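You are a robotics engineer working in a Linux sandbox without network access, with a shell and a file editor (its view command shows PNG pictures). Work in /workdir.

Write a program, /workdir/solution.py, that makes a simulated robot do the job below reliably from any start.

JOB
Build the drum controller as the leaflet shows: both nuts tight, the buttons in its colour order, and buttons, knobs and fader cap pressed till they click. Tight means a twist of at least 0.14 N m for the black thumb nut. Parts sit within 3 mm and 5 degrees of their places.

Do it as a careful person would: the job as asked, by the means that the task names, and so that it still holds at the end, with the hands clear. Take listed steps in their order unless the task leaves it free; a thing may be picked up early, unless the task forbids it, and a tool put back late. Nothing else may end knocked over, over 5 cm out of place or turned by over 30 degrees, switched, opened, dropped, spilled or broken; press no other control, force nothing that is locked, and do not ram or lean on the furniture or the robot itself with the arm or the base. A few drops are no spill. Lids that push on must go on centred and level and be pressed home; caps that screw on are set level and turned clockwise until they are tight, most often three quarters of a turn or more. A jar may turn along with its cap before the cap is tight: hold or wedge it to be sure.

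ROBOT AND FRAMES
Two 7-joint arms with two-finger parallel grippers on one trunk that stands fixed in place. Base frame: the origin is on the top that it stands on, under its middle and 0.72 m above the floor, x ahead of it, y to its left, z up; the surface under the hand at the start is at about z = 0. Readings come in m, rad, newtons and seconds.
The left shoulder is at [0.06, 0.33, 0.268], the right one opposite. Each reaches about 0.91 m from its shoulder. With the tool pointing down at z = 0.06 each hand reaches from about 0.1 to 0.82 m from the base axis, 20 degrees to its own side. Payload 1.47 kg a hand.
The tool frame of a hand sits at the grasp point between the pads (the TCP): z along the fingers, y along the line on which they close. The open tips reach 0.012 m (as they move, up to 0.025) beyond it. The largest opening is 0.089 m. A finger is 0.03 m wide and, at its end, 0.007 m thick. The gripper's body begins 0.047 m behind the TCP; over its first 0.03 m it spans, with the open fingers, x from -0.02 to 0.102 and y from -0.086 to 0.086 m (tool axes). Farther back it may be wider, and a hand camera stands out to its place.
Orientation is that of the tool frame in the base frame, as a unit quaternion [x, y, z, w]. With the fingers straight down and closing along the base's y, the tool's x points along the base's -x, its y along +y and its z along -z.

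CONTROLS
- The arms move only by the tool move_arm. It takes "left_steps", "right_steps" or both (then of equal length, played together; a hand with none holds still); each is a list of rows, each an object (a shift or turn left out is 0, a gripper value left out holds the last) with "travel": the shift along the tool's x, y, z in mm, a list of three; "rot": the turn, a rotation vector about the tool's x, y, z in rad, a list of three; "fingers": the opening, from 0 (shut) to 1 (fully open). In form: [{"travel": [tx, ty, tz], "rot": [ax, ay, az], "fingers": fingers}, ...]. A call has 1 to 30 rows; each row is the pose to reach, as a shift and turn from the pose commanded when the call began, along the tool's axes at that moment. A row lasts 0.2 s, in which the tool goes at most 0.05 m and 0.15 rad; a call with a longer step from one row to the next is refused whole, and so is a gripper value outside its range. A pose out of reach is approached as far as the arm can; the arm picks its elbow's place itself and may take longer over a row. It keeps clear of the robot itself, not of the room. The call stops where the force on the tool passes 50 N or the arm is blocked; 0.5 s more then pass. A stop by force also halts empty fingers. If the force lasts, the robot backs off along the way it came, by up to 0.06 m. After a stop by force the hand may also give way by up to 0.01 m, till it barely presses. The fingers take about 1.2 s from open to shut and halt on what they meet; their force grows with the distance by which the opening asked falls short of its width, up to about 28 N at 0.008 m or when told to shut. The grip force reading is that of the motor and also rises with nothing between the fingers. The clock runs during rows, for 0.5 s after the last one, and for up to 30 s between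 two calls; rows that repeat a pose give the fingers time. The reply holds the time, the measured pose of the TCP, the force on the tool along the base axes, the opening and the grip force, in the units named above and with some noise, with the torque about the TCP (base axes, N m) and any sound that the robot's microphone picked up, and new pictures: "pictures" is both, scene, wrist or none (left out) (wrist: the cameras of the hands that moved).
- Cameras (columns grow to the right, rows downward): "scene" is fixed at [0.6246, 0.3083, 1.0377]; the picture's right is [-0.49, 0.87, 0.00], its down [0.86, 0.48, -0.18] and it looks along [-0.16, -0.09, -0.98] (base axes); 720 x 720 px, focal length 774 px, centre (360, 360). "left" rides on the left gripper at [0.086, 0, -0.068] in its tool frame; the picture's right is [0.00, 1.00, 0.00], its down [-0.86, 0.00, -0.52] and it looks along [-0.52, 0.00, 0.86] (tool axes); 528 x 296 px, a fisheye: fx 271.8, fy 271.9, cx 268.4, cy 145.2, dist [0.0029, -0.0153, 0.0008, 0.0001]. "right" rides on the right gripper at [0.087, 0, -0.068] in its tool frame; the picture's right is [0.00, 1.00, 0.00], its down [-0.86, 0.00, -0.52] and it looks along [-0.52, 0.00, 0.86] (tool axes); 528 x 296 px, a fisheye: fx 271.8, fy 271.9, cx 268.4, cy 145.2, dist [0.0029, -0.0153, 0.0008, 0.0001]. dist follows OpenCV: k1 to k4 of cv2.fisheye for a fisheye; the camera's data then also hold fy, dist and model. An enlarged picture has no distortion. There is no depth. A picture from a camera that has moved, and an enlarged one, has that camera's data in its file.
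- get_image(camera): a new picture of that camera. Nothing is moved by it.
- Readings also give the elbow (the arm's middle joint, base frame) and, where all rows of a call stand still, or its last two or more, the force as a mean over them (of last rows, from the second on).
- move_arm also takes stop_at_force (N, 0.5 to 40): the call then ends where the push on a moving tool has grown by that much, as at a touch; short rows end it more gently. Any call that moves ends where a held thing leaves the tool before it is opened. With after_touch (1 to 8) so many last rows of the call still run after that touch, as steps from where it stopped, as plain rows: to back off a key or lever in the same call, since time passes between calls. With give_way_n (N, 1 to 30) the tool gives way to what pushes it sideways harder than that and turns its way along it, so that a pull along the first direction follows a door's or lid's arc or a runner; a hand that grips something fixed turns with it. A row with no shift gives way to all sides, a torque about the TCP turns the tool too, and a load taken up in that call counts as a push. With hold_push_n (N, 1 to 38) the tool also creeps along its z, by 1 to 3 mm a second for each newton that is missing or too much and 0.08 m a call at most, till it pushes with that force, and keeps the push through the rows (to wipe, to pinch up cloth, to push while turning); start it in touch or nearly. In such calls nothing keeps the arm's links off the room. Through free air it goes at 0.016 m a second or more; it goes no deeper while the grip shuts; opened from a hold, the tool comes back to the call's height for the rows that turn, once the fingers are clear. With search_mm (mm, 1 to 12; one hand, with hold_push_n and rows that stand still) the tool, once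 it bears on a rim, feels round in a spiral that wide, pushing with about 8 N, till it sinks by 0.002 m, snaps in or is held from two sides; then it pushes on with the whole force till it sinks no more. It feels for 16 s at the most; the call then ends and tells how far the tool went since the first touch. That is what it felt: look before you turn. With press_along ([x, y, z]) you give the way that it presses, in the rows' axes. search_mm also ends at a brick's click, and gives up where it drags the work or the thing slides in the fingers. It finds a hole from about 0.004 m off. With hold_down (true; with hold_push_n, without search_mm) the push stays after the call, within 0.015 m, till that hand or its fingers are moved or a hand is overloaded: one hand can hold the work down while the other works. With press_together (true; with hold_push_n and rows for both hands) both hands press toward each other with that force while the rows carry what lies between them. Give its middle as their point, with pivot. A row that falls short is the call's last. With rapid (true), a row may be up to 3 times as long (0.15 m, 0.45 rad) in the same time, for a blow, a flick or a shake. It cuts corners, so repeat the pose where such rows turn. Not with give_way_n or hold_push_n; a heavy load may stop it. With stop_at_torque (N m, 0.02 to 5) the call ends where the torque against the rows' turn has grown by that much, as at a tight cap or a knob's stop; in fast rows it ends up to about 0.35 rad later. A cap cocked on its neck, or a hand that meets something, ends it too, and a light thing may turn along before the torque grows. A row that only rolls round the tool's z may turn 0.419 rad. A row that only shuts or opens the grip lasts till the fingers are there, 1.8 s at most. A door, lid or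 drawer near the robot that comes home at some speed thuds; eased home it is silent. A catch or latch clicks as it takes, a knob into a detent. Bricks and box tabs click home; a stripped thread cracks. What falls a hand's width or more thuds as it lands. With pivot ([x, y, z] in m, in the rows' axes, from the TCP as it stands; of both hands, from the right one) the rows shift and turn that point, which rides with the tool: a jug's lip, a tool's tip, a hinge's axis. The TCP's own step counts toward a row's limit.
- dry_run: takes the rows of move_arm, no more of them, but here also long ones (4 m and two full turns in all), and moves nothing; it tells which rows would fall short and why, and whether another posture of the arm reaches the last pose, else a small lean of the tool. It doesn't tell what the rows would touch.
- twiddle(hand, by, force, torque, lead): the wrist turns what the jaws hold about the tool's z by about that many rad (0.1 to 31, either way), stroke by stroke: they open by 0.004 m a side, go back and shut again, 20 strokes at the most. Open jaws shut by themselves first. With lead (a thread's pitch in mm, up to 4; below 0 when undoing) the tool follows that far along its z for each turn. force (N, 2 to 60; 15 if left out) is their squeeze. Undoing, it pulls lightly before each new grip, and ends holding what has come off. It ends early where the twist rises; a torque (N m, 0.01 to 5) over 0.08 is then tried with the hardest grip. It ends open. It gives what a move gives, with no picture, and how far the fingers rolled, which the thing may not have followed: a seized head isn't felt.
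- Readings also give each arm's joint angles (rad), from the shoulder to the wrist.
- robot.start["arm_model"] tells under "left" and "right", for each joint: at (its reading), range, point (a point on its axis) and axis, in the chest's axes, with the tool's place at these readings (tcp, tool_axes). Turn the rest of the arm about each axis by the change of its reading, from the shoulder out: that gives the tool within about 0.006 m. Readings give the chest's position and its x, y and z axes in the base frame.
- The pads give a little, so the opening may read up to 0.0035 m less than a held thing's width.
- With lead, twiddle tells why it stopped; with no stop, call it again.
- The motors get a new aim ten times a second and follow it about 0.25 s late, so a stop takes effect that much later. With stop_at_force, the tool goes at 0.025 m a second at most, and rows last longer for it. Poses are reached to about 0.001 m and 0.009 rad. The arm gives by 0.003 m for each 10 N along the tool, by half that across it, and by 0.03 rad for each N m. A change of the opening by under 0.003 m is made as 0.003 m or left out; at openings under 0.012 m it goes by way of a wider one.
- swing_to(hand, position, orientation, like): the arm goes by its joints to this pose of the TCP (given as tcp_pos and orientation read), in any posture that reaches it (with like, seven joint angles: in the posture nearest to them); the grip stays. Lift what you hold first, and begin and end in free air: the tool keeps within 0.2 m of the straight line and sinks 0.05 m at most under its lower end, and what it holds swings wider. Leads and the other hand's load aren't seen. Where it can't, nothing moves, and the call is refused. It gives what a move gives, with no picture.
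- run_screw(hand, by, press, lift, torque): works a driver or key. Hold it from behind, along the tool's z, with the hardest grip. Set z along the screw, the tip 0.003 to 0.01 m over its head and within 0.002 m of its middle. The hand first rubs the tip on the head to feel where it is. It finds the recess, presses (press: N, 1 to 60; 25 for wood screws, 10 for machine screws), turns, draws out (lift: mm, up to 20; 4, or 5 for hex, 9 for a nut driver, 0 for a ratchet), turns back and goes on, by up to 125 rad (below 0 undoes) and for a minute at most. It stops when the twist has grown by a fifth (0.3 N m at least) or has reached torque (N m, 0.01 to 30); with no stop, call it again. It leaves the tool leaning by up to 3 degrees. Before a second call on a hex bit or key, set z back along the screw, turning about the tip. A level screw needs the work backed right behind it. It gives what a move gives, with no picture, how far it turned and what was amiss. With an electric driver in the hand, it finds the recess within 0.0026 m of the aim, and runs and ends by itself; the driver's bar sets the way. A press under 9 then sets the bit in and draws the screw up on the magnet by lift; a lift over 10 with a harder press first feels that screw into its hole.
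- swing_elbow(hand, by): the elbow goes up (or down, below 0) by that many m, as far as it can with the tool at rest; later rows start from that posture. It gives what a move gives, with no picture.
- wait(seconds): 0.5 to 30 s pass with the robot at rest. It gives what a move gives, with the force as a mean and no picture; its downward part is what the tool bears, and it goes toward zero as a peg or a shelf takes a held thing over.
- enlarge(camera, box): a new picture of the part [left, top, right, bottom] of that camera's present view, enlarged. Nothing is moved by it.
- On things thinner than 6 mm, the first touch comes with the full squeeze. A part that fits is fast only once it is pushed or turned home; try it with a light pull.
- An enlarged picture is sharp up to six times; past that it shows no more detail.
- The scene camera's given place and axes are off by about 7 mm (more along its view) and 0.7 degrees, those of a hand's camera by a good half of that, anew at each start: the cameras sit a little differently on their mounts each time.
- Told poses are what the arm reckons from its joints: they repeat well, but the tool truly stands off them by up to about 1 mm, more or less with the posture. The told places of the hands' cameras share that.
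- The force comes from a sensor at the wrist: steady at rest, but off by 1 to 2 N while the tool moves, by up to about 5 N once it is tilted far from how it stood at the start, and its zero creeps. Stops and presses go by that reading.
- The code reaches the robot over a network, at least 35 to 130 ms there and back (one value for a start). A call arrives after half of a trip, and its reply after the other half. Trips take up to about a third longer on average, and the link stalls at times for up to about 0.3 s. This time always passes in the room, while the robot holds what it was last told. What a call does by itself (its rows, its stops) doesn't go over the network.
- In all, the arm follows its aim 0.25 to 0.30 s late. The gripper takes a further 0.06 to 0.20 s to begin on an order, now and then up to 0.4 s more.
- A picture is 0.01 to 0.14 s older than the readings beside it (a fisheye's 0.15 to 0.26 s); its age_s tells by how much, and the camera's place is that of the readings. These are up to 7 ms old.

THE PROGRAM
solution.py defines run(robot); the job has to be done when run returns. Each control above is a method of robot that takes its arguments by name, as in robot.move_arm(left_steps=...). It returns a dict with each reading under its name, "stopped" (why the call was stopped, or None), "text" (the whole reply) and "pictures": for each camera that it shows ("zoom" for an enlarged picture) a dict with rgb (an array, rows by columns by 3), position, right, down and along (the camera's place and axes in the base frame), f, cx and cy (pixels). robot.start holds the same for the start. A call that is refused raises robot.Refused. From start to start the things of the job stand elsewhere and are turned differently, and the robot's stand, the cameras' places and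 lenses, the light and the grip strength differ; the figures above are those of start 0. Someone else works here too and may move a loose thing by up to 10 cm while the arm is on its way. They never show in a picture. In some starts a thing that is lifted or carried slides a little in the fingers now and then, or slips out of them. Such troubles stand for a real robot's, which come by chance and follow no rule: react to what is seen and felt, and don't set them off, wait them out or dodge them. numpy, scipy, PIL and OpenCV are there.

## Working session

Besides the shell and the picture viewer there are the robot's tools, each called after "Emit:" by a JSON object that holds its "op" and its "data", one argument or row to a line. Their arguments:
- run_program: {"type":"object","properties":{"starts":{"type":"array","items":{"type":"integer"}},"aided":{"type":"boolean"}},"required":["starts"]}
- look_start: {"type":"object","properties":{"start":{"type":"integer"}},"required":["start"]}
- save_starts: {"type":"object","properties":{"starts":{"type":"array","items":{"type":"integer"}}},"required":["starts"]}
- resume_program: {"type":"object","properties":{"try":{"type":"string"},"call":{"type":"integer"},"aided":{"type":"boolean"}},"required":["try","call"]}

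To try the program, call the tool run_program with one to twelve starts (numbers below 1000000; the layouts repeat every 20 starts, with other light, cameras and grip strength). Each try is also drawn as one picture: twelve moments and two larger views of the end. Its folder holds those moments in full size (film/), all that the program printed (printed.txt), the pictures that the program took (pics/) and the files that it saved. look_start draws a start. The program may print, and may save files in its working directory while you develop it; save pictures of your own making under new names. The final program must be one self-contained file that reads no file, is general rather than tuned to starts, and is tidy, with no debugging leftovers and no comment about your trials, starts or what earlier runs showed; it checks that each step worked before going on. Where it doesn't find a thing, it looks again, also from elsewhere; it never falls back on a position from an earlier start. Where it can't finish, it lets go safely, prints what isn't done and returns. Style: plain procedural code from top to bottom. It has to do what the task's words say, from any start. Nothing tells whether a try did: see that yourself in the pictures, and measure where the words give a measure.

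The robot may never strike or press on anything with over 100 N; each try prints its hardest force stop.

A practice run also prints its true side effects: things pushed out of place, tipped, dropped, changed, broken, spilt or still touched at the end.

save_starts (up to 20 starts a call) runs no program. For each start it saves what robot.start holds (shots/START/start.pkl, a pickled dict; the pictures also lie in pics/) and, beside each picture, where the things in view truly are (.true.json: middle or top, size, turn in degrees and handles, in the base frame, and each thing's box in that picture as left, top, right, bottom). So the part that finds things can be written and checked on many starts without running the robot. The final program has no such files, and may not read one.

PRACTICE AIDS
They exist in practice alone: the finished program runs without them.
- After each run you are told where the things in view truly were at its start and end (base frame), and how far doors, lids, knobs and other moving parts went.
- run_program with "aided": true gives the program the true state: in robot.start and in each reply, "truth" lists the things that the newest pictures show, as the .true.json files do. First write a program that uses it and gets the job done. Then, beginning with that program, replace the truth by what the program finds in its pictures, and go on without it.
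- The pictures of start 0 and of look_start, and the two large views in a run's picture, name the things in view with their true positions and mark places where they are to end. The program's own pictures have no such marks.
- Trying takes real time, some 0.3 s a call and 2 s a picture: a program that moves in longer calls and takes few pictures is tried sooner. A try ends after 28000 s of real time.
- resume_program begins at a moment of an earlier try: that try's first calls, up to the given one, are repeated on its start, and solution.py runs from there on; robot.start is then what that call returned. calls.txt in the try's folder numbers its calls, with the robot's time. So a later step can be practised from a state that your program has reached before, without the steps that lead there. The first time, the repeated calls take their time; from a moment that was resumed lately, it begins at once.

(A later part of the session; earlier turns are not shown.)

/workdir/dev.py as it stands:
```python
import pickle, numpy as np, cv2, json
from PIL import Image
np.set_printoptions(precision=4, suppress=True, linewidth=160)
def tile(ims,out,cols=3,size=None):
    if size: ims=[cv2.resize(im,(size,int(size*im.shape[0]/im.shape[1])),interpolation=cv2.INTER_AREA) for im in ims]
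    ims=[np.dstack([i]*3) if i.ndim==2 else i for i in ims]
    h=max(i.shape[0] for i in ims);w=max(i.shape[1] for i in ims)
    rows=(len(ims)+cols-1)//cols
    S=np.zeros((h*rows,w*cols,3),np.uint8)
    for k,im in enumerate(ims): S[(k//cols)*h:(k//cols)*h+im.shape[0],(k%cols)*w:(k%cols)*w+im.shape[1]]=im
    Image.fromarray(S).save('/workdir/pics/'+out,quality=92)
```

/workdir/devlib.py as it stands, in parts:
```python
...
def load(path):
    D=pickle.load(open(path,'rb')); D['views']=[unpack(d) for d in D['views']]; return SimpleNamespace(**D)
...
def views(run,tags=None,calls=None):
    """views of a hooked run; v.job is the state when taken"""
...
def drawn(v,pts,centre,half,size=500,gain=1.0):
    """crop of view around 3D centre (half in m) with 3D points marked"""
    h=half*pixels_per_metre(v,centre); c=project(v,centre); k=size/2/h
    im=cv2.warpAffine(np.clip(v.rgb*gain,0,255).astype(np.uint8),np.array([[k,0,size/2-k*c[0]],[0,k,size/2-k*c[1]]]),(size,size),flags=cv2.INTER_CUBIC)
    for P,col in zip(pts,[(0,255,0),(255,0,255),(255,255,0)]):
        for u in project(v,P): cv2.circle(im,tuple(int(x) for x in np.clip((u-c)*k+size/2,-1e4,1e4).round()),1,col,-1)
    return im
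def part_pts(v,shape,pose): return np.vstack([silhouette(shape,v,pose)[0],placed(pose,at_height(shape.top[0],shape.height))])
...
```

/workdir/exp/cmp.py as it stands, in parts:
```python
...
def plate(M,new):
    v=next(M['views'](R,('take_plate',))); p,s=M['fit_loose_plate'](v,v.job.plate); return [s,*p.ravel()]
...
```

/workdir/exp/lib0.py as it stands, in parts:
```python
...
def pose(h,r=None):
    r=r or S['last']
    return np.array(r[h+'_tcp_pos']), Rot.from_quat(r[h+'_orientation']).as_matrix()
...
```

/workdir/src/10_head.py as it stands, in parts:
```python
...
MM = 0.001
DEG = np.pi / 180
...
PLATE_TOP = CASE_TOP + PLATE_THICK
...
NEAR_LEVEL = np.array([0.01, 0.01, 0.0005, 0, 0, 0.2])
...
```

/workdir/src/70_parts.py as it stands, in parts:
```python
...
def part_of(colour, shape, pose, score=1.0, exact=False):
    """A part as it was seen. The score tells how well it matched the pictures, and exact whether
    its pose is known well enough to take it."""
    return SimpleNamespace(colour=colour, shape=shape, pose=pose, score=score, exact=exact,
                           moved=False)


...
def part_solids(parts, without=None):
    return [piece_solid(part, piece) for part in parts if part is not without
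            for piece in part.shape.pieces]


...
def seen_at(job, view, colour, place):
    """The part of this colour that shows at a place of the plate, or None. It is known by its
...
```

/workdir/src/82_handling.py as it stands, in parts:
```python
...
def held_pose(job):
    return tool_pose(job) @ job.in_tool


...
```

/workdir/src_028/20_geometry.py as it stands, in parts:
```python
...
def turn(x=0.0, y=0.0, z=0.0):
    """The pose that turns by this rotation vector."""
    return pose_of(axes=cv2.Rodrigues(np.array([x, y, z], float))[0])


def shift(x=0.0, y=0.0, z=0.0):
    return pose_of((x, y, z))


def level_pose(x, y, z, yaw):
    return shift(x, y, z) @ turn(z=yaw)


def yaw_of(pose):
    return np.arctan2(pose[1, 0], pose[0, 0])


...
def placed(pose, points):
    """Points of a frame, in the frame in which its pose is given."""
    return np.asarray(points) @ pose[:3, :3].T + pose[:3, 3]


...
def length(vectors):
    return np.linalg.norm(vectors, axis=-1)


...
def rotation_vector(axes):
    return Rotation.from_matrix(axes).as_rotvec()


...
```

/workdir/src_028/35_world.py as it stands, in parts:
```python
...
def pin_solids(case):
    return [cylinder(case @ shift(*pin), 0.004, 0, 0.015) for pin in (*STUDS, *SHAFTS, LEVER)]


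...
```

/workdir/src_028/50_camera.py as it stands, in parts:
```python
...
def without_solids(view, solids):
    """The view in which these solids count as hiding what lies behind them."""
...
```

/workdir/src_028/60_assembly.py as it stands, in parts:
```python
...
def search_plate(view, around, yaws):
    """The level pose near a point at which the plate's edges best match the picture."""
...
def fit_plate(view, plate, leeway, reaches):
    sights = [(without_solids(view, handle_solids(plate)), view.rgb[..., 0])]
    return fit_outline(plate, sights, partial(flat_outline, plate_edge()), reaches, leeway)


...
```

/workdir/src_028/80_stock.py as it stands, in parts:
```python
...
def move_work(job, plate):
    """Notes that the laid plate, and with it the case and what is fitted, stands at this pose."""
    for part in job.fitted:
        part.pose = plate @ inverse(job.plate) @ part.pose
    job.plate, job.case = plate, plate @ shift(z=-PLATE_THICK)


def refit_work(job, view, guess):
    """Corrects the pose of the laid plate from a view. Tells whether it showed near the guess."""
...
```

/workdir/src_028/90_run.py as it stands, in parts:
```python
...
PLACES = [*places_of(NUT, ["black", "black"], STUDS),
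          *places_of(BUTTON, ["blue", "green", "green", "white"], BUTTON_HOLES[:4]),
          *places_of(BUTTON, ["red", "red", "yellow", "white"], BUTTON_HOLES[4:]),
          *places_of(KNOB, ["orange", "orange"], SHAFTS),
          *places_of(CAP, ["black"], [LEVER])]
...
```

```bash
cd /workdir && head -35 runs/031_start104/printed.txt | cut -c1-60; ls -d runs/*start44 runs/*start64 runs/*start84; grep -h "take_hold\|pick_up" runs/*_start64/log.txt | head -8| cut -c1-150; python3 - <<'E'
import json,glob
for s in (4,):
    T=json.load(open(glob.glob(f'/workdir/shots/{s}/pics/*scene*.true.json')[0]))['things']
    print([(t['name'],t['centre']) for t in T if 'nut' in t['name']])
E
```

```text
10 40 0 0.012 r 0.082 [277, 8, 21, 112] 48 25 q4 2.94 ["the 
10 40 0 0.03 r 0.092 [282, 26, 30, 98] 50 30 q4 2.91 ["the a
10 40 0 0.05 r 0.092 [282, 41, 30, 80] 48 30 q4 2.90 ["the a
10 40 0 0.07 r 0.092 [282, 56, 30, 63] 48 32 q4 2.88 ["the a
10 40 0 0.09 r 0.081 [275, 67, 19, 41] 37 28 q4 2.90 ["the a
10 40 35 0.012 r 0.094 [290, 7, 20, 111] 41 25 q4 2.94 ["the
10 40 35 0.03 r 0.103 [295, 26, 29, 96] 51 29 q4 2.91 ["the 
10 40 35 0.05 r 0.103 [295, 40, 29, 78] 49 28 q4 2.90 ["the 
10 40 35 0.07 r 0.103 [295, 55, 29, 61] 47 30 q4 2.89 ["the 
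10 40 35 0.09 r 0.094 [290, 67, 20, 40] 38 29 q4 2.89 ["the 
10 30 0 0.012 r 0.084 [277, 8, 21, 109] 31 -13 q4 3.06 ["the
10 30 0 0.03 r 0.094 [282, 25, 30, 94] 31 -10 q4 3.05 ["the 
10 30 0 0.05 r 0.094 [282, 41, 30, 76] 29 -4 q4 3.03 ["the a
10 30 0 0.07 r 0.094 [282, 58, 30, 59] 29 4 q4 3.00 ["the ar
10 30 0 0.09 r 0.082 [276, 70, 19, 36] 18 11 q4 3.01 ["the a
10 50 0 0.012 r 0.079 [275, 7, 19, 116] 48 69 q4 2.80 ["the 
10 50 0 0.03 r 0.092 [283, 28, 32, 104] 68 75 q4 2.76 ["the 
10 50 0 0.05 r 0.092 [283, 41, 32, 86] 68 71 q4 2.76 ["the a
10 50 0 0.07 r 0.092 [283, 54, 32, 70] 67 69 q4 2.76 ["the a
10 50 0 0.09 r 0.081 [276, 64, 21, 48] 53 59 q4 2.78 ["the a
-50 40 0 0.012 r 0.079 [179, 4, 17, 111] 45 21 q4 2.95 ["the
-50 40 0 0.03 r 0.088 [176, 24, 26, 97] 46 27 q4 2.92 ["the 
-50 40 0 0.05 r 0.088 [176, 39, 26, 78] 44 26 q4 2.91 ["the 
-50 40 0 0.07 r 0.088 [176, 54, 26, 61] 44 29 q4 2.89 ["the 
-50 40 0 0.09 r 0.075 [181, 65, 13, 37] 31 24 q4 2.91 ["the 
-50 40 35 0.012 r 0.092 [190, 6, 18, 110] 39 23 q4 2.95 ["th
-50 40 35 0.03 r 0.098 [188, 22, 24, 95] 46 25 q4 2.93 ["the
-50 40 35 0.05 r 0.098 [188, 37, 24, 76] 44 24 q4 2.92 ["the
-50 40 35 0.07 r 0.098 [188, 52, 24, 58] 42 26 q4 2.90 ["the
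-50 40 35 0.09 r 0.088 [191, 65, 15, 36] 33 25 q4 2.91 ["the
-50 30 0 0.012 r 0.081 [180, 5, 18, 108] 28 -13 q4 3.06 ["th
-50 30 0 0.03 r 0.090 [176, 22, 27, 93] 27 -13 q4 3.06 ["the
-50 30 0 0.05 r 0.090 [176, 39, 27, 74] 26 -7 q4 3.04 ["the 
-50 30 0 0.07 r 0.090 [176, 57, 27, 57] 26 3 q4 3.02 ["the a
-50 30 0 0.09 r 0.077 [182, 68, 14, 33] 13 7 q4 3.02 ["the a
runs/018_start44
runs/024_start64
runs/028_start84
 143  207.1    take_hold white button [237. 242.  24.] t0 s1.00 [white drum button e[0.  0.  0.3] t0] lean 20 w29 cost 0.3 drop 0.0 right 0
 148  215.8     score in take_hold 0.84
 150  219.4    take_hold -> w 28.5
 164  239.6   take_hold white button [430. 359.  24.] t0 s0.85 [white drum button e[0.45 0.19 0.3 ] t0] lean 0 w23 cost 0.0 drop 0.0 right 0
 168  244.5    score in take_hold 0.84
 170  248.3   take_hold -> w 22.6
 345  508.9    take_hold white button [374. 165.  64.] t179 s0.54 [white drum button e[0.21 0.2  0.75] t180] lean 30 w29 cost 4.2 drop 2.6 right 82
 350  523.4     score in take_hold 0.62
[('black thumb nut', [0.168, 0.351, 0.016]), ('black thumb nut', [0.245, 0.387, 0.016])]
```

View /workdir/runs/029_start104/film/11_653s.png

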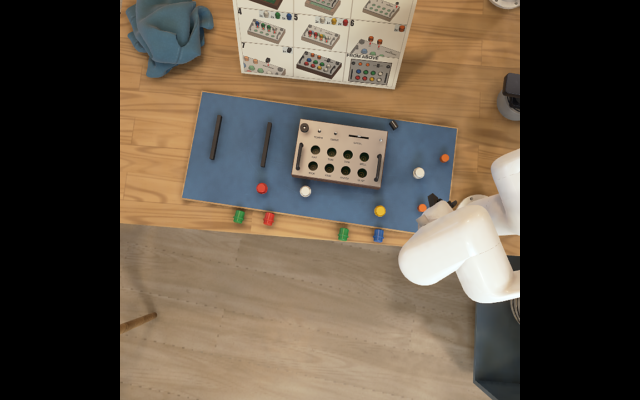

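```bash
cd /workdir; grep -n "fit_plate\|====" runs/029_start92/log.txt | cut -c1-130 | head -50
```

```text
42: 184  284.5  fit_small_part ======== black thumb nut [-99.  48.] real 349
45: 188  295.4     fit_plate -> 0.96 [ 0.23 -0.09  0.36] [ 0.  0. -0.]
61: 250  387.8    fit_plate -> 0.96 [-0.4   0.05  0.79] [ 0.    0.   -0.05]
78: 267  577.1  fit_small_part ======== black thumb nut [99. 48.] real 761
86: 286  603.0    fit_plate -> 1.00 [5.75 1.17 0.61] [ 0.    0.   -1.32]
103: 303  791.0  fit_small_part ======== blue button [-63.  -2.] real 1091
116: 337  839.2    fit_plate -> 1.00 [ 0.43 -0.18  0.57] [ 0.   0.  -0.1]
126: 351  865.2  fit_small_part ======== green button [-21.  -2.] real 1178
133: 363  879.9    fit_plate -> 1.00 [-0.09 -0.14  0.69] [ 0.    0.   -0.03]
141: 375  900.8  fit_small_part ======== green button [21. -2.] real 1223
154: 409  951.2    fit_plate -> 0.98 [-0.24  0.1   0.69] [0.   0.   0.03]
163: 422  973.7  fit_small_part ======== white button [63. -2.] real 1303
176: 455 1022.4    fit_plate -> 0.99 [-0.08  0.03  0.77] [ 0.    0.   -0.03]
184: 467 1043.9  fit_small_part ======== red button [-63. -44.] real 1380
198: 500 1096.4    fit_plate -> 0.98 [ 0.29 -0.    0.57] [0.   0.   0.04]
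206: 512 1117.2  fit_small_part ======== red button [-21. -44.] real 1459
219: 549 1170.0    fit_plate -> 0.99 [-0.05 -0.1   0.57] [ 0.    0.   -0.01]
226: 560 1189.0  fit_small_part ======== yellow button [ 21. -44.] real 1533
233: 574 1205.2    fit_plate -> 0.90 [-0.8  -0.43  0.99] [0.   0.   0.39]
241: 586 1225.9  fit_small_part ======== white button [ 63. -44.] real 1577
248: 599 1241.4    fit_plate -> 0.90 [ 0.05 -0.07  0.83] [0.   0.   0.08]
257: 612 1263.9  fit_small_part ======== orange knob [-60.  48.] real 1622
264: 626 1281.0    fit_plate -> 1.00 [0.38 0.84 0.56] [ 0.    0.   -0.47]
276: 642 1315.7  fit_small_part ======== orange knob [-18.  48.] real 1701
289: 675 1362.3    fit_plate -> 1.00 [2.92 1.08 0.44] [ 0.    0.   -1.09]
299: 689 1392.7  fit_small_part ======== black fader cap [42. 48.] real 1792
306: 703 1407.7    fit_plate -> 0.86 [-0.3   2.04  0.26] [ 0.    0.   -1.47]
318: 721 1444.9    fit_plate -> 0.69 [-1.44 -0.65  1.45] [0.   0.   0.14]
322: 727 1451.8    fit_plate -> 0.68 [-0.67 -0.19  1.2 ] [ 0.    0.   -0.01]
325: 731 1455.4    fit_plate -> 0.65 [-2.41  0.09  1.39] [0.   0.   0.01]
329: 737 1462.4    fit_plate -> 0.64 [-1.57  0.09  1.44] [0. 0. 0.]
332: 741 1466.0    fit_plate -> 0.61 [-1.07  0.08  1.52] [ 0.  0. -0.]
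336: 747 1473.1    fit_plate -> 0.61 [ 0.19 -0.06  1.62] [ 0.    0.   -0.01]
339: 751 1476.6    fit_plate -> 0.62 [ 0.16 -0.02  1.63] [0. 0. 0.]
343: 757 1483.7    fit_plate -> 0.62 [-0.21 -0.04  1.61] [ 0.    0.   -0.01]
346: 761 1487.2    fit_plate -> 0.61 [-0.11  0.02  1.61] [0.   0.   0.01]
350: 767 1494.3    fit_plate -> 0.61 [ 0.13 -0.02  1.59] [ 0.    0.   -0.01]
353: 771 1497.8    fit_plate -> 0.60 [ 0.  -0.   1.6] [0. 0. 0.]
357: 777 1504.9    fit_plate -> 0.62 [-0.21  0.02  1.6 ] [ 0.    0.   -0.01]
360: 781 1508.5    fit_plate -> 0.62 [ 0.07 -0.01  1.58] [ 0.    0.   -0.01]
364: 787 1515.4    fit_plate -> 0.61 [ 0.2  -0.04  1.63] [0.   0.   0.01]
367: 791 1518.9    fit_plate -> 0.61 [-0.12 -0.01  1.58] [ 0.  0. -0.]
```

```bash
cd /workdir && grep -n -A22 "^def seen_at" src/70_parts.py; grep -n -A48 "^def looking_poses" src/50_camera.py
```

```text
326:def seen_at(job, view, colour, place):
327-    """The part of this colour that shows at a place of the plate, or None. It is known by its
328-    outline, a white button by the white that fills its hole."""
329-    shape = place.shape
330-    poses = [job.plate @ shift(*place.spot, foot)
331-             for foot in np.arange(shape.seat, shape.rest + MM / 2, MM)]
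332-    sights = edge_sights(job, [view], colour, placed(poses[0], UP * shape.height))
333-    shifts = grid_on(np.eye(4), (MM, MM), MM / 2).reshape(-1, 3)
334-    scores = [match_outline(sights, shape, pose, shifts).max() for pose in poses]
335-    part = part_of(colour, shape, poses[np.argmax(scores)], max(scores), exact=True)
336-    if colour == "white":
337-        top = project(view, placed(part.pose, at_height([0.7 * shape.top[0]], shape.height)))
338-        part.score = np.mean(sample(likeness(job, view)[colour], top, 0) > 0)
339-    if part.score < 0.38 or shape is BUTTON and button_colour(job, [view], part.pose) != colour:
340-        return None
341-    return part
342-
343-
344-def distinct(parts):
345-    """Of several sightings in one place, the best."""
346-    kept = []
347-    for part in sorted(parts, key=lambda part: -part.score - part.exact):
348-        if all(length((middle_of(part) - middle_of(other))[:2]) > 0.017 for other in kept):
109:def looking_poses(job, point, distance, yaws, leans):
110-    """Tool poses from which the hand's camera sees a point, a little above its axis."""
111-    ahead = placed(job.mount, unit(np.array([0, -0.1, 1])) * distance)
112-    return np.array([shift(*point) @ hand_down(yaw, lean) @ shift(*-ahead)
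113-                     for yaw in yaws for lean in leans])
114-
115-
116-def go_to_best(job, tools, penalties=0.0):
117-    """Travels to the handiest of these tool poses and comes to rest there."""
118-    solids = obstacles(job)
119-    joints, costs = postures(job, tools, solids)
120-    costs = costs + penalties + 0.05 * length(joints - joint_angles(job))
121-    costs[finger_room(solids, tools, opening(job)) < 0.015] = np.inf
122-    costs[hand_room(solids, tools, opening(job)) < 0.015] = np.inf
123-    for i in np.argsort(costs)[:4]:
124-        if np.isfinite(costs[i]):
125-            try:
126-                travel(job, tools[i], joints[i])
127-            except Trouble:
128-                continue
129-            rest(job)
130-            return
131-    raise Trouble("no pose to look from is in reach")
132-
133-
134-def look_down_at(job, point, distance, yaws=angles(24)):
135-    """Brings the hand's camera over a point, as straight above it as the arm allows."""
136-    leans = np.radians([25, 10, 40, -5, -20, -35])
137-    tools = looking_poses(job, point, distance, yaws, leans)
138-    go_to_best(job, tools, np.tile(2 * (leans - 25 * DEG) ** 2, len(yaws)))
139-
140-
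141-# ---------------------------------------------------------------- fitting outlines
142-
143-def peak_offset(before, peak, after):
144-    """Where a parabola through three samples peaks, in steps from the middle one."""
145-    return np.clip(0.5 * (after - before) / np.maximum(2 * peak - before - after, 1e-9), -1, 1)
146-
147-
148-def find_edges(image, pixels, normals, reach):
149-    """Searches along each normal for the strongest edge, a rising one in a plain image and
150-    any in a coloured one. Gives the offsets in pixels and the edges' strengths."""
151-    steps = np.arange(-np.ceil(reach) - 2, np.ceil(reach) + 2.1, 0.5)
152-    profiles = sample(image, pixels[:, None] + steps[:, None] * normals[:, None])
153-    slopes = ndimage.gaussian_filter1d(profiles, 1.6, axis=1, order=1, truncate=2.5)[:, 3:-3] * 2
154-    slopes = np.nan_to_num(length(slopes) if slopes.ndim == 3 else slopes)
155-    steps = steps[3:-3]
156-    peaks = (slopes[:, 1:-1] >= slopes[:, :-2]) & (slopes[:, 1:-1] > slopes[:, 2:])
157-    merit = slopes[:, 1:-1] * peaks * np.exp(-0.5 * (steps[1:-1] / reach) ** 2)
```

```bash
cd /workdir && sed -n '62,77p;87,102p;265,275p;290,298p;307,316p' runs/029_start92/log.txt | cut -c1-190
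```

```text
 253  390.6    * move_arm {'stop_at_force': 3} tcp [592.1 168.7  87. ] F [0.2, -0.1, 0.7] w 0.0216   stopped in row 6 (left hand): touch
 254  392.3    * move_arm {'hold_push_n': 6} tcp [593.  168.3  86.9] F [0.5, -0.7, 5.7] w 0.0216   
 255  396.1    * move_arm {'hold_push_n': 1} tcp [591.2 169.   86.4] F [0.2, -0.4, 0.2] w 0.0216   
 256  397.9    * move_arm {'hold_push_n': 10, 'search_mm': 4} tcp [584.  165.3  81.8] F [3.3, -2.2, 9.0] w 0.0213   
 257  415.1    * move_arm {'hold_push_n': 1} tcp [584.  165.3  81.8] F [7.5, -3.6, 1.7] w 0.0213   
 257  416.9   set_in -> foot off [8.   2.89 4.13]
 257  416.9   screw_tight 
 258  416.9    * twiddle {} tcp [584.3 165.7  79. ] F [0.1, -0.1, 0.1] w 0.0325 19.897  
 258  416.9      text: {'left_mean force': [0.17, 0.05, 0.06], 'right_mean force': [-0.32, 0.06, 0.09], 'fingers rolled': 19.897, 'strokes': 7}
 259  481.8    * twiddle {} tcp [584.3 165.9  76.6] F [0.1, 0.1, 0.1] w 0.0325 15.708  
 259  481.8      text: {'left_mean force': [0.21, 0.16, 0.06], 'right_mean force': [-0.37, -0.05, 0.18], 'fingers rolled': 15.708, 'strokes': 6}
 260  542.5    * twiddle {} tcp [584.4 166.3  76.4] F [0.1, 0.0, 0.0] w 0.0325 2.304  the twist at the wrist rose to the torque asked for
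 260  542.5      text: {'left_mean force': [0.15, -0.05, 0.1], 'right_mean force': [-0.41, 0.0, 0.19], 'fingers rolled': 2.304, 'strokes': 3}
 262  569.1   press_home 
 265  571.9    * move_arm {'hold_push_n': 6} tcp [592.5 169.1  86.4] F [-3.1, 0.5, 8.7] w 0.0   
 266  573.7    * move_arm {'hold_push_n': 1} tcp [591.5 169.8  86.5] F [0.1, 0.0, 0.2] w 0.0   
 289  606.9    * move_arm {'stop_at_force': 3} tcp [387.5 154.3  87.5] F [-0.2, 0.1, 0.7] w 0.0216   stopped in row 5 (left hand): touch
 290  608.4    * move_arm {'hold_push_n': 6} tcp [388.  153.9  87.4] F [0.5, -0.9, 5.0] w 0.0216   
 291  612.2    * move_arm {'hold_push_n': 1} tcp [386.6 154.7  86.1] F [-0.8, -0.3, -0.2] w 0.0216   
 292  614.0    * move_arm {'hold_push_n': 10, 'search_mm': 4} tcp [386.1 154.5  83.1] F [-0.6, 0.2, 0.7] w 0.0213   stopped in row 6 (left hand): it sank and bears again, or is held from two
 293  621.9    * move_arm {'hold_push_n': 1} tcp [386.1 154.5  83.1] F [-0.1, 0.1, 0.2] w 0.0213   
 293  623.7   set_in -> foot off [0.78 0.06 5.29]
 293  623.7   screw_tight 
 294  623.7    * twiddle {} tcp [386.7 154.9  78.6] F [0.1, -0.1, 0.2] w 0.0325 19.024  
 294  623.7      text: {'left_mean force': [0.11, -0.01, 0.16], 'right_mean force': [-0.25, -0.07, 0.07], 'fingers rolled': 19.024, 'strokes': 7}
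 295  687.4    * twiddle {} tcp [386.5 155.1  74.6] F [0.0, 0.1, 0.1] w 0.0325 15.533  
 295  687.4      text: {'left_mean force': [0.13, 0.31, 0.01], 'right_mean force': [-0.33, 0.13, 0.06], 'fingers rolled': 15.533, 'strokes': 6}
 296  748.4    * twiddle {} tcp [386.5 155.3  73.7] F [0.2, 0.1, 0.1] w 0.0325 3.176  the twist at the wrist rose to the torque asked for
 296  748.4      text: {'left_mean force': [0.37, 0.08, 0.07], 'right_mean force': [-0.39, 0.1, 0.01], 'fingers rolled': 3.176, 'strokes': 4}
 298  783.4   press_home 
 301  785.8    * move_arm {'hold_push_n': 6} tcp [387.8 154.7  86.6] F [-0.4, 0.2, 4.4] w 0.0   
 302  787.6    * move_arm {'hold_push_n': 1} tcp [387.4 154.9  86.6] F [0.1, 0.3, 0.3] w 0.0   
 629 1284.0    * move_arm {'stop_at_force': 3} tcp [546.9 162.2  89.1] F [-0.3, 0.0, 0.2] w 0.0196   stopped in row 6 (left hand): touch
 630 1285.7    * move_arm {'hold_push_n': 6} tcp [547.1 162.1  89.1] F [-1.0, -0.3, 6.4] w 0.0196   
 631 1289.5    * move_arm {'hold_push_n': 1} tcp [545.6 162.9  86.4] F [-0.2, -0.1, -0.5] w 0.0196   
 632 1291.3    * move_arm {'hold_push_n': 10, 'search_mm': 4} tcp [541.4 160.6  80.1] F [-3.2, -1.1, 1.5] w 0.0196   stopped in row 6 (left hand): it sank and bears again, or is held from tw
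 633 1299.2    * move_arm {'hold_push_n': 1} tcp [541.5 160.6  80.1] F [-4.0, -1.0, 1.7] w 0.0196   
 633 1301.0   set_in -> foot off [4.54 1.51 2.69]
 635 1304.0   press_home 
 638 1306.7    * move_arm {'hold_push_n': 6} tcp [548.1 163.3  92.6] F [-1.7, -0.7, 5.4] w 0.0   
 639 1308.5    * move_arm {'hold_push_n': 20} tcp [548.4 163.3  92.2] F [-1.6, 0.8, 18.1] w 0.0   
 640 1310.3    * move_arm {'hold_push_n': 30} tcp [548.6 163.2  91. ] F [-2.5, 0.3, 28.0] w 0.0  snap 
 641 1312.3    * move_arm {'hold_push_n': 1} tcp [544.3 165.1  91.5] F [1.2, -0.6, 1.8] w 0.0   
 678 1365.3    * move_arm {'stop_at_force': 3} tcp [500.7 158.3  89.1] F [0.1, -0.1, 0.0] w 0.0199   stopped in row 5 (left hand): touch
 679 1367.0    * move_arm {'hold_push_n': 6} tcp [500.6 158.2  89.1] F [0.1, -0.7, 5.8] w 0.0199   
 680 1370.8    * move_arm {'hold_push_n': 1} tcp [499.1 158.9  86.5] F [0.5, -0.4, -0.3] w 0.0199   
 681 1372.6    * move_arm {'hold_push_n': 10, 'search_mm': 4} tcp [494.4 156.5  78.9] F [0.0, 0.3, 0.2] w 0.0199  snap stopped in row 6 (left hand): it sank and bears again, or is held from 
 682 1380.6    * move_arm {'hold_push_n': 1} tcp [494.3 156.5  79. ] F [-0.2, 0.2, -0.1] w 0.0199   
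 682 1382.4   set_in -> foot off [5.94 1.8  1.74]
 684 1385.0   press_home 
 687 1387.5    * move_arm {'hold_push_n': 6} tcp [501.7 159.5  91.5] F [-1.4, 0.1, 5.2] w 0.0   
 688 1389.3    * move_arm {'hold_push_n': 1} tcp [500.1 159.6  91.4] F [-0.1, -0.4, 0.3] w 0.0   
 706 1411.0    * move_arm {'stop_at_force': 3} tcp [441.1 156.1  85.9] F [-0.2, -0.2, 0.3] w 0.0221   stopped in row 5 (left hand): touch
 707 1412.6    * move_arm {'hold_push_n': 6} tcp [441.4 155.8  85.9] F [0.6, -0.5, 6.2] w 0.0221   
 708 1416.4    * move_arm {'hold_push_n': 1} tcp [439.7 156.8  85.9] F [0.0, -0.3, 0.1] w 0.0221   
 709 1418.2    * move_arm {'hold_push_n': 10, 'search_mm': 4} tcp [435.6 157.1  77.5] F [0.6, -1.0, 0.5] w 0.0221  snap stopped in row 6 (left hand): it sank and bears again, or is held from
 710 1427.5    * move_arm {'hold_push_n': 1} tcp [435.6 157.1  77.5] F [0.1, -0.5, 0.0] w 0.0221   
 710 1429.4   set_in -> foot off [ 4.81 -0.46  1.19]
 712 1432.0   press_home 
 715 1434.5    * move_arm {'hold_push_n': 6} tcp [439.5 156.1  88.9] F [-0.5, 0.1, 3.8] w 0.0   
 716 1436.3    * move_arm {'hold_push_n': 1} tcp [438.7 156.6  88.7] F [-2.1, 1.0, 3.8] w 0.0   
 717 1439.7  check_result 
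```

```bash
cd /workdir && cat > exp/d29c.py <<'E'
from devlib import *
ims=[]
for v in views('029_start92',calls=[721,731]):
    job=v.job; ok=refit_work(job,v,job.plate)
    pts=np.vstack([part_pts(v,p.shape,job.plate@shift(*p.spot,p.shape.seat)) for p in PLACES])
    print(ok,[None if (r:=seen_at(job,v,p.colour,p)) is None else round(r.score,2) for p in PLACES], v.pose[:3,3], job.correction[:3,3], rotation_vector(job.correction[:3,:3]))
    ims.append(drawn(v,[pts[::2]],job.plate[:3,3],0.135,700))
tile(ims,'d29c.png',2,700)
E
timeout 900 python3 -c "exec(open('exp/d29c.py').read())"
```

```text
True [None, None, None, None, None, np.float64(1.0), None, None, None, np.float64(1.0), None, None, None] [0.4871 0.2048 0.3107] [-0.0015 -0.003  -0.0016] [-0.0017  0.0004  0.0014]
True [None, None, None, None, None, np.float64(1.0), None, None, None, np.float64(1.0), None, None, None] [0.4896 0.2059 0.3109] [-0.0015 -0.003  -0.0016] [-0.0017  0.0004  0.0014]
```

View /workdir/pics/d29c.png

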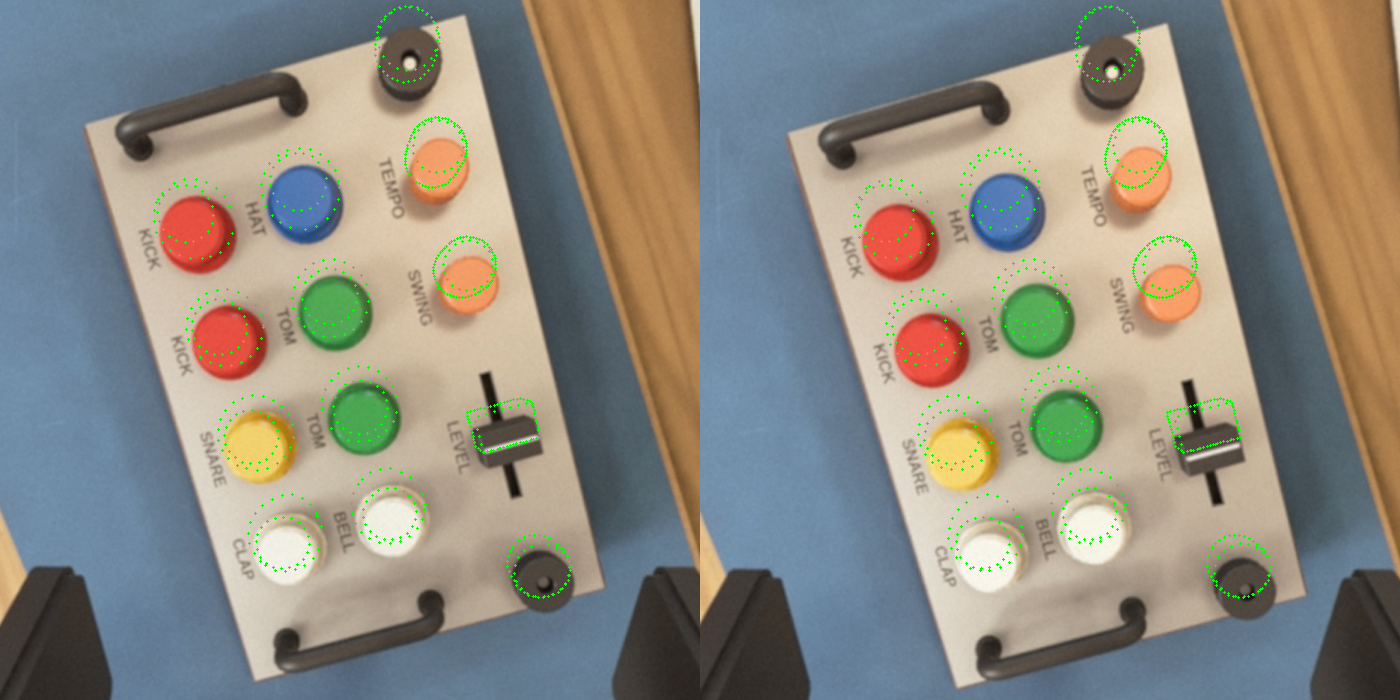

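```bash
cd /workdir && for d in runs/027_* runs/029_*; do echo -n "$(basename $d):$(grep -c search_mm $d/log.txt) "; done; echo; grep -h -A3 search_mm runs/027_*/log.txt runs/029_*/log.txt | grep "foot off" | cut -c1-80 | head -30; grep -n -A75 "^def plate_outline\|^def plate_edges" src/60_assembly.py | head -130; sed -n 160,203p src/50_camera.py
```

```text
027_start72:1 027_start73:1 027_start74:2 027_start75:1 027_start76:0 027_start77:0 027_start78:2 027_start79:1 027_start80:2 027_start81:0 027_start82:3 027_start83:1 029_start101:0 029_start103:0 029_start104:0 029_start105:0 029_start106:1 029_start107:0 029_start92:5 029_start93:2 029_start94:0 029_start95:1 029_start96:4 029_start98:0 
 710 1443.5   set_in -> foot off [-0.37 -0.71  2.67]
 684 1302.3   set_in -> foot off [ 0.62 -0.19  3.12]
 264  438.4   set_in -> foot off [1.74 0.18 4.48]
 664 1411.4   set_in -> foot off [0.76 0.67 3.08]
 272  552.2   set_in -> foot off [ 1.12 -0.21  5.58]
 572 1188.0   set_in -> foot off [ 0.39 -0.97  3.35]
 646 1317.6   set_in -> foot off [ 2.04 -0.99  2.04]
 481  755.5   set_in -> foot off [-0.93 -1.13  5.36]
 239  520.9   set_in -> foot off [ 1.79 -1.44  4.65]
 538 1118.5   set_in -> foot off [ 0.65 -0.96  2.49]
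 256  395.7   set_in -> foot off [-1.21 -1.27  5.44]
 330  670.2   set_in -> foot off [ 1.2  -5.28  5.26]
 644 1286.5   set_in -> foot off [-1.01 -0.48  3.05]
 247  520.4   set_in -> foot off [ 0.47 -0.37  5.14]
 215  333.0   set_in -> foot off [ 1.91 -0.9   4.58]
 257  416.9   set_in -> foot off [8.   2.89 4.13]
 293  623.7   set_in -> foot off [0.78 0.06 5.29]
 633 1301.0   set_in -> foot off [4.54 1.51 2.69]
 682 1382.4   set_in -> foot off [5.94 1.8  1.74]
 710 1429.4   set_in -> foot off [ 4.81 -0.46  1.19]
 206  334.9   set_in -> foot off [1.3  1.18 4.79]
 669 1368.1   set_in -> foot off [0.71 0.6  2.73]
 192  325.0   set_in -> foot off [2.73 0.38 5.39]
 243  381.6   set_in -> foot off [2.23 2.52 5.91]
 322  654.3   set_in -> foot off [ 1.17 -0.2   5.63]
 762 1490.2   set_in -> foot off [1.02 1.08 3.47]
 810 1565.5   set_in -> foot off [0.51 0.54 3.27]
    return steps[best] + 0.5 * peak_offset(before, peak, after), peak * (merit.max(1) > 0)


def nudged(pose, change):
    """The pose shifted and turned about its own origin by six numbers along the base axes."""
    return pose_of(pose[:3, 3] + change[:3], turn(*change[3:])[:3, :3] @ pose[:3, :3])


def outline_gaps(view, image, outline, pose, reach):
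    """A row for each point of an outline that is in view: the gap to the nearest edge, how clear
    that edge is, and how the point follows each of the six motions of the pose."""
    points, normals = outline(view, pose)
    pixels = project(view, points)
    seen = sample((~view.hidden).astype(np.float32), pixels[:, None], 0)[:, 0] > 0.99
    if seen.sum() < 5:
        return np.zeros((0, 8))
    points, normals, pixels = points[seen], normals[seen], pixels[seen]
    scale = pixels_per_metre(view, pose[:3, 3])
    offsets, strengths = find_edges(image, pixels, normals, max(reach * scale, 1.5))
    local = placed(inverse(pose), points)
    moved = [project(view, placed(nudged(pose, 1e-4 * motion), local)) for motion in np.eye(6)]
    slopes = np.einsum("kni,ni->nk", moved - pixels, normals) / 1e-4 / scale
    return np.column_stack([offsets / scale, np.clip(strengths / EDGE_STRENGTH, 0, 1) ** 2, slopes])


def fit_outline(pose, sights, outline, reaches, leeway):
    """Moves a pose until its outline lies on edges in the pictures, sought within ever smaller
    reaches in millimetres. A sight is a view and its image. Gives the pose and the share of the
    outline in view that has an edge on it."""
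    for reach in np.array(reaches) * MM:
        rows = np.vstack([outline_gaps(*sight, outline, pose, reach) for sight in sights])
        if len(rows) == 0:
            return pose, 0.0
        gaps, weights = rows[:, 0], rows[:, 1]
        slopes = np.column_stack([rows[:, 2:] * leeway, np.full(len(rows), EDGE_BLEED)])
        change = np.zeros(7)
        for spread in np.array([1, 0.5, 0.3, 0.2]) * reach:
            trust = weights / (1 + ((gaps - slopes @ change) / spread) ** 2) ** 2
            weighted = slopes.T * trust / MM ** 2
            change = np.linalg.solve(weighted @ slopes + np.eye(7), weighted @ gaps)
        pose = nudged(pose, change[:6] * leeway)
    return pose, np.mean(weights * (np.abs(gaps - slopes @ change) < 0.5 * reach))
```

```bash
cd /workdir && grep -n "^def " src/60_assembly.py; sed -n '/^def rectangle_edge/,/^def find_board/p' src/60_assembly.py | head -20; sed -n '/^def plate_/,$p' src/60_assembly.py | head -90
```

```text
3:def blueness(view):
7:def rectangle_edge(half, step):
18:def flat_outline(edge, view, pose):
29:def densest_window(values, width):
37:def find_board(views):
56:def ring_response(view, grid):
68:def find_rings(view, around, half):
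80:def green_share(view, points):
86:def case_from_rings(numbers, rings):
94:def ring_patterns(rings):
107:def find_case(view, around, half=0.16):
120:def solve_calibration(sightings, case):
144:def calibrate_camera(job):
168:def plate_edge():
178:def search_plate(view, around, yaws):
197:def fit_plate(view, plate, leeway, reaches):
202:def fit_loose_plate(view, plate):
208:def case_shows(job, view):
216:def fit_board(job, views):
228:def find_leaflet(job, views):
def rectangle_edge(half, step):
    """Points on a rectangle's sides and their inward normals."""
    points, normals = [], []
    for axis in (0, 1):
        along = np.arange(-half[1 - axis] + step, half[1 - axis] - step / 2, step)
        for side in (-1, 1):
            points += [np.roll((side * half[axis], a), axis) for a in along]
            normals += [np.roll((-side, 0), axis)] * len(along)
    return np.array(points), np.array(normals, float)


def flat_outline(edge, view, pose):
    """The points of a flat figure's edge, and their normals as they show in a view."""
    points, normals = edge
    along = normals[:, ::-1] * [1, -1]
    spots, ahead, inside = (project(view, placed(pose, at_height(points + 1e-4 * step, 0)))
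                            for step in (0, along, normals))
    across = unit(ahead - spots)[:, ::-1] * [1, -1]
    across *= np.sign(np.sum(across * (inside - spots), 1))[:, None]
    return placed(pose, at_height(points, 0)), across
def plate_edge():
    """Points on the edges of the plate's face and normals that point onto the face."""
    slot, into_slot = rectangle_edge(SLOT_HALF, 1.25 * MM)
    pieces = [rectangle_edge(PLATE_HALF, 5 * MM), (LEVER + slot, -into_slot)]
    holes = ((BUTTON_HOLES, 0.0121, 28), (STUDS, 0.0034, 12), (SHAFTS, 0.004, 12))
    for middles, radius, count in holes:
        pieces += [(middle + radius * circle(count), circle(count)) for middle in middles]
    return [np.vstack(column) for column in zip(*pieces)]


def search_plate(view, around, yaws):
    """The level pose near a point at which the plate's edges best match the picture."""
    step = 1.5 * MM
    grid = grid_on(shift(*around), (0.25, 0.25), step)
    red = flattened(view, np.where(view.hidden, np.nan, np.log(view.rgb[..., 0] + 10)), grid)
    slopes = np.nan_to_num(np.dstack([ndimage.gaussian_filter(red, 1.0, order=order, truncate=2)
                                      for order in ((0, 1), (1, 0))]))
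    slopes = (slopes / (length(slopes)[..., None] + 0.03)).astype(np.float32)
    size, most, best = round(0.14 / step), -np.inf, None
    for yaw in yaws:
        points, normals = (vectors @ turn(z=yaw)[:2, :2].T for vectors in plate_edge())
        kernel = np.zeros((2 * size + 1, 2 * size + 1, 2), np.float32)
        np.add.at(kernel, tuple(np.round(points / step).astype(int).T[::-1] + size), normals)
        _, merit, _, (column, row) = cv2.minMaxLoc(cv2.matchTemplate(slopes, kernel, cv2.TM_CCORR))
        if merit > most:
            most, best = merit, level_pose(*grid[row + size, column + size], yaw)
    return best


def fit_plate(view, plate, leeway, reaches):
    sights = [(without_solids(view, handle_solids(plate)), view.rgb[..., 0])]
    return fit_outline(plate, sights, partial(flat_outline, plate_edge()), reaches, leeway)


def fit_loose_plate(view, plate):
    """Fits the plate in all six motions, from a rough pose."""
    plate, _ = fit_plate(view, plate, LOOSE_PLATE, (15, 12, 10, 8, 8, 6, 6, 5, 4, 3))
    return fit_plate(view, plate, 3 * LOOSE_PLATE, (2, 2, 1, 0.7, 0.7))


def case_shows(job, view):
    """Whether the wooden rim of the case shows where it is expected."""
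    rim = at_height(rectangle_edge(np.subtract(CASE_HALF, 4 * MM), 2 * MM)[0], 0)
    redness = np.where(view.hidden, np.nan, view.rgb[..., 0] - view.rgb[..., 1:].max(2))
    redness = sample(redness, project(view, placed(job.case, rim))[:, None])
    return np.sum(redness > -3) >= 3 * np.sum(redness <= -3)


def fit_board(job, views):
    """Corrects the pose of the board from the hand camera's views of its edges."""
    sights = [(view, blueness(view)) for view in views]
    outline = partial(flat_outline, rectangle_edge(np.subtract(BOARD_HALF, BOARD_RIM), 5 * MM))
    fits = [fit_outline(guess, sights, outline, (20, 10, 5, 3), 3 * LEVEL)
            for guess in (find_board(views), job.board) if guess is not None]
    board, share = max(fits, key=lambda fit: fit[1])
    if share < 0.7:
        raise Trouble("the edges of the work board were not seen well")
    job.board = board


def find_leaflet(job, views):
    """The leaflet as a solid, from the white paper behind the board, or None."""
    ground = job.board @ shift(z=-BOARD_TOP)
    grid = grid_on(ground @ shift(y=0.26), (0.4, 0.1), 2 * MM)
    paper = np.any([sample(likeness(job, view)["white"], project(view, grid), 0) > 0
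                    for view in views], 0)
    labels, _ = ndimage.label(ndimage.binary_opening(ndimage.binary_closing(paper), iterations=2))
    areas = np.bincount(labels.ravel())[labels]
    points = placed(inverse(ground), grid[(labels > 0) & (areas > 400)])
    if len(points) == 0:
        return None
    feet = []
    for yaw in np.radians(np.arange(-30, 31)):
        local = placed(turn(z=-yaw), points)
        feet.append((yaw, local[local[:, 1] < local[:, 1].min() + 6 * MM]))
    yaw, foot = max(feet, key=lambda entry: len(entry[1]))
    return leaflet_solid(ground @ turn(z=yaw) @ shift(y=foot[:, 1].min() - 5 * MM),
                         left=foot[:, 0].max() - LEAFLET_WIDTH - 0.03,
                         right=foot[:, 0].min() + LEAFLET_WIDTH + 0.03)
```

```bash
cd /workdir && cat > exp/d29d.py <<'E'
from devlib import *
rng=np.random.default_rng(0)
def prep(job,v,guess):
    move_work(job, level_pose(*guess[:2,3],PLATE_TOP,yaw_of(guess)))
    held=[] if job.held is None else [part_of(job.held.colour,job.held.shape,held_pose(job))]
    return without_solids(v,part_solids(job.fitted+held)+pin_solids(job.case))
def A(v,p): return fit_plate(v,p,NEAR_LEVEL,(3,2,2,1,.7))
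def B(v,p): return fit_plate(v,p,NEAR_LEVEL,(12,9,6,4,3,2,2,1,.7))
def C(v,p): return max((A(v,p@shift(x*MM,y*MM)) for x,y in ((0,0),(5,0),(-5,0),(0,5),(0,-5))),key=lambda f:f[1])
def D(v,p): return max((fit_plate(v,p,NEAR_LEVEL,(*w,3,2,2,1,.7)) for w in ((),(12,9,6,4))),key=lambda f:f[1])
R=[]; T=np.zeros(4)
for run in ('029_start92','029_start96','029_start107','027_start79'):
    for v in views(run,tags=['line_up','survey']):
        job=v.job
        if not job.laid or (v.tag=='survey' and length(v.point[:2]-job.plate[:2,3])>0.02): continue
        ref,sh=C(prep(job,v,job.plate),job.plate); ref,sh=D(prep(job,v,ref),job.plate)
        spot=(*PLACES[min(len(job.fitted),12)].spot,0)
        for size in (0,4,8,14):
            a=rng.uniform(0,7); g=ref@shift(size*MM*np.cos(a),size*MM*np.sin(a))@turn(z=rng.normal()*size*0.15*DEG)
            w=prep(job,v,g); row=[size,v.tag=='survey',sh]
            for k,f in enumerate((A,B,C,D)):
                t=time.time(); p,s=f(w,job.plate); T[k]+=time.time()-t; row+=[length((placed(p,spot)-placed(ref,spot))[:2])*1e3,s]
            R.append(row)
R=np.array(R); print(len(R),T/len(R)); print('ref share pct',np.percentile(R[:,2],[0,5,25,50]).round(2), 'survey',np.sort(R[(R[:,1]>0)&(R[:,0]==0),2]).round(2))
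for size in (0,4,8,14):
    r=R[R[:,0]==size]
    print(size,[('%s good %.2f wrong-accepted %.2f'%('ABCD'[k],np.mean((r[:,3+2*k]<.7)&(r[:,4+2*k]>.55)),np.mean((r[:,3+2*k]>.7)&(r[:,4+2*k]>.55)))) for k in range(4)])
pickle.dump(R,open('exp/d29d.pkl','wb'))
E
timeout 560 python3 -c "exec(open('exp/d29d.py').read())"
```

```text
324 [0.006  0.0102 0.0296 0.016 ]
ref share pct [0.61 0.61 0.84 0.94] survey [0.61 0.61 0.61 0.61 0.61 0.61 0.61 0.61 0.61 0.61 0.62 0.62 0.66 0.67 0.67 0.84 0.84 0.84 0.84 0.85 0.86 0.86 0.87 0.88 0.9  0.91 0.91 0.92 0.93 0.93 0.93
 0.94 0.94 0.95 0.95 0.96]
0 ['A good 0.96 wrong-accepted 0.04', 'B good 0.81 wrong-accepted 0.00', 'C good 0.91 wrong-accepted 0.09', 'D good 0.96 wrong-accepted 0.04']
4 ['A good 0.79 wrong-accepted 0.15', 'B good 0.74 wrong-accepted 0.06', 'C good 0.85 wrong-accepted 0.12', 'D good 0.83 wrong-accepted 0.12']
8 ['A good 0.04 wrong-accepted 0.16', 'B good 0.67 wrong-accepted 0.10', 'C good 0.68 wrong-accepted 0.15', 'D good 0.68 wrong-accepted 0.15']
14 ['A good 0.00 wrong-accepted 0.10', 'B good 0.51 wrong-accepted 0.11', 'C good 0.00 wrong-accepted 0.16', 'D good 0.51 wrong-accepted 0.15']
```

```bash
cd /workdir && cat > exp/d29d.py <<'E'
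from devlib import *
rng=np.random.default_rng(0)
def fit(job,v,guess,reaches):
    move_work(job, level_pose(*guess[:2,3],PLATE_TOP,yaw_of(guess)))
    held=[] if job.held is None else [part_of(job.held.colour,job.held.shape,held_pose(job))]
    return fit_plate(without_solids(v,part_solids(job.fitted+held)+pin_solids(job.case)),job.plate,NEAR_LEVEL,reaches)
N=(3,2,2,1,.7); best=lambda L:max(L,key=lambda f:f[1])
def A(j,v,p): return fit(j,v,p,N)
def B(j,v,p): return best([A(j,v,p),A(j,v,fit(j,v,p,(12,9,6,4,3))[0])])
def C(j,v,p): return best([A(j,v,fit(j,v,p,r)[0]) for r in ((3,),(7,6,5,4,3),(15,12,9,6,4,3))])
def D(j,v,p): return best([A(j,v,fit(j,v,p@shift(x*MM),(6,4,3))[0]) for x in (0,-8,8)]+[A(j,v,p)])
R=[]; T=np.zeros(4); S=[]
for run in ('029_start92','029_start98','029_start107','027_start79'):
    n=0
    for v in views(run,tags=['line_up','survey']):
        job=v.job
        if not job.laid or (v.tag=='survey' and length(v.point[:2]-job.plate[:2,3])>0.02): continue
        n+=v.tag=='survey'
        if v.tag=='survey' and n>4: continue
        p0=job.plate
        ref,sh=best([C(job,v,p0),D(job,v,p0)]+([A(job,v,search_plate(v,(*v.point[:2],PLATE_TOP),yaw_of(p0)+np.radians(np.arange(-6,7,1.5))))] if v.tag=='survey' else []))
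        spot=(*PLACES[min(len(job.fitted),12)].spot,0); S.append((v.tag,round(sh,2)))
        for size in (0,4,8,14):
            a=rng.uniform(0,7); g=ref@shift(size*MM*np.cos(a),size*MM*np.sin(a))@turn(z=rng.normal()*size*0.15*DEG)
            row=[size,v.tag=='survey',sh]
            for k,f in enumerate((A,B,C,D)):
                t=time.time(); p,s=f(job,v,g); T[k]+=time.time()-t; row+=[length((placed(p,spot)-placed(ref,spot))[:2])*1e3,s]
            R.append(row)
R=np.array(R); print(len(R),T/len(R))
for tag in ('line_up','survey'): print(tag,sorted(float(s) for t,s in S if t==tag)[:12])
for size in (0,4,8,14):
    r=R[R[:,0]==size]
    print(size,[('%s good %.2f wrong-acc %.2f'%('ABCD'[k],np.mean((r[:,3+2*k]<.7)&(r[:,4+2*k]>.55)),np.mean((r[:,3+2*k]>.7)&(r[:,4+2*k]>.55)))) for k in range(4)])
for k in (1,2,3): print('ABCD'[k],[(int(r[0]),int(r[1]),float(r[3+2*k].round(1)),float(r[4+2*k].round(2))) for r in R if r[3+2*k]>.7 and r[4+2*k]>.55])
E
timeout 570 python3 -c "exec(open('exp/d29d.py').read())"
```

```text
224 [0.0072 0.0226 0.0433 0.0467]
line_up [0.86, 0.88, 0.9, 0.94, 0.96, 0.96, 0.96, 0.98, 0.98, 0.98, 0.99, 0.99]
survey [0.77, 0.77, 0.8, 0.81, 0.84, 0.88, 0.91, 0.93, 0.95, 0.96, 0.96, 0.96]
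0 ['A good 1.00 wrong-acc 0.00', 'B good 1.00 wrong-acc 0.00', 'C good 1.00 wrong-acc 0.00', 'D good 1.00 wrong-acc 0.00']
4 ['A good 0.91 wrong-acc 0.02', 'B good 1.00 wrong-acc 0.00', 'C good 1.00 wrong-acc 0.00', 'D good 1.00 wrong-acc 0.00']
8 ['A good 0.11 wrong-acc 0.14', 'B good 0.98 wrong-acc 0.02', 'C good 1.00 wrong-acc 0.00', 'D good 0.96 wrong-acc 0.00']
14 ['A good 0.00 wrong-acc 0.04', 'B good 0.77 wrong-acc 0.07', 'C good 0.91 wrong-acc 0.04', 'D good 0.41 wrong-acc 0.00']
B [(14, 1, 12.8, 0.6), (14, 1, 22.8, 0.57), (14, 0, 14.7, 0.6), (8, 0, 24.8, 0.57), (14, 0, 20.5, 0.57)]
C [(14, 0, 15.9, 0.64), (14, 0, 20.5, 0.56)]
D []
```

```bash
cd /workdir && grep -H "fit_plate ->" runs/01[89]_*/log.txt runs/02*/log.txt | grep -v 029_start92 | awk '{for(i=1;i<=NF;i++) if($i=="->") print $(i+1), $1, $2}' | sort -n | head -24 | tr '\n' ';' | sed 's#runs/##g; s#/log.txt:##g'; grep -h "fit_plate ->" runs/01[89]_*/log.txt runs/02*/log.txt | wc -l; cat sub.py; grep -n "mouth" src/70_parts.py | head
```

```text
0.04 024_start71 175;0.07 024_start71 170;0.45 018_start45 165;0.47 018_start49 151;0.71 029_start106 528;0.74 018_start41 165;0.75 029_start98 630;0.76 027_start83 650;0.76 029_start98 588;0.76 029_start98 602;0.77 029_start98 609;0.77 029_start98 623;0.78 027_start72 628;0.78 029_start96 755;0.78 029_start98 616;0.79 018_start43 235;0.79 018_start49 56;0.79 027_start72 603;0.79 029_start98 595;0.81 018_start43 240;0.81 027_start78 538;0.82 027_start73 553;0.83 018_start43 260;0.83 027_start79 708;721
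def sub(f,a,b):
    f=f if f.startswith(('/','exp')) else __import__('glob').glob('/workdir/src/'+f+'*')[0]
    s=open(f).read(); assert s.count(a)==1,(f,a,s.count(a)); open(f,'w').write(s.replace(a,b))
def redef(f,name,new):
    """replace a top-level function by name"""
    import re
    f=f if f.startswith(('/','exp')) else __import__('glob').glob('/workdir/src/'+f+'*')[0]
    s=open(f).read(); m=re.search(r'^def '+name+r'\(.*?(?=^\S|\Z)',s.replace('\n)','\n '),re.S|re.M); assert m,name
    open(f,'w').write(s[:m.start()]+(new.strip('\n')+'\n\n\n' if new else '')+s[m.end():])
28:    mouth, rest, seat: the height of its foot over the plate as it starts to go in, when it sits
46:    waist=(0.018, 0.0201), grip=(0.0213, 0.023), mouth=0.0, rest=-0.017, seat=-0.018)
56:    waist=(0.0048, 0.0131), grip=(0.004, 0.022), mouth=0.01, rest=0.006, seat=0.0)
64:    waist=(0.001, 0.0154), grip=(0.004, 0.02), mouth=0.012, rest=0.003, seat=0.002)
74:    waist=(0.0005, 0.0145), grip=(0.003, 0.022), mouth=0.01, rest=0.003, seat=0.0016)
```

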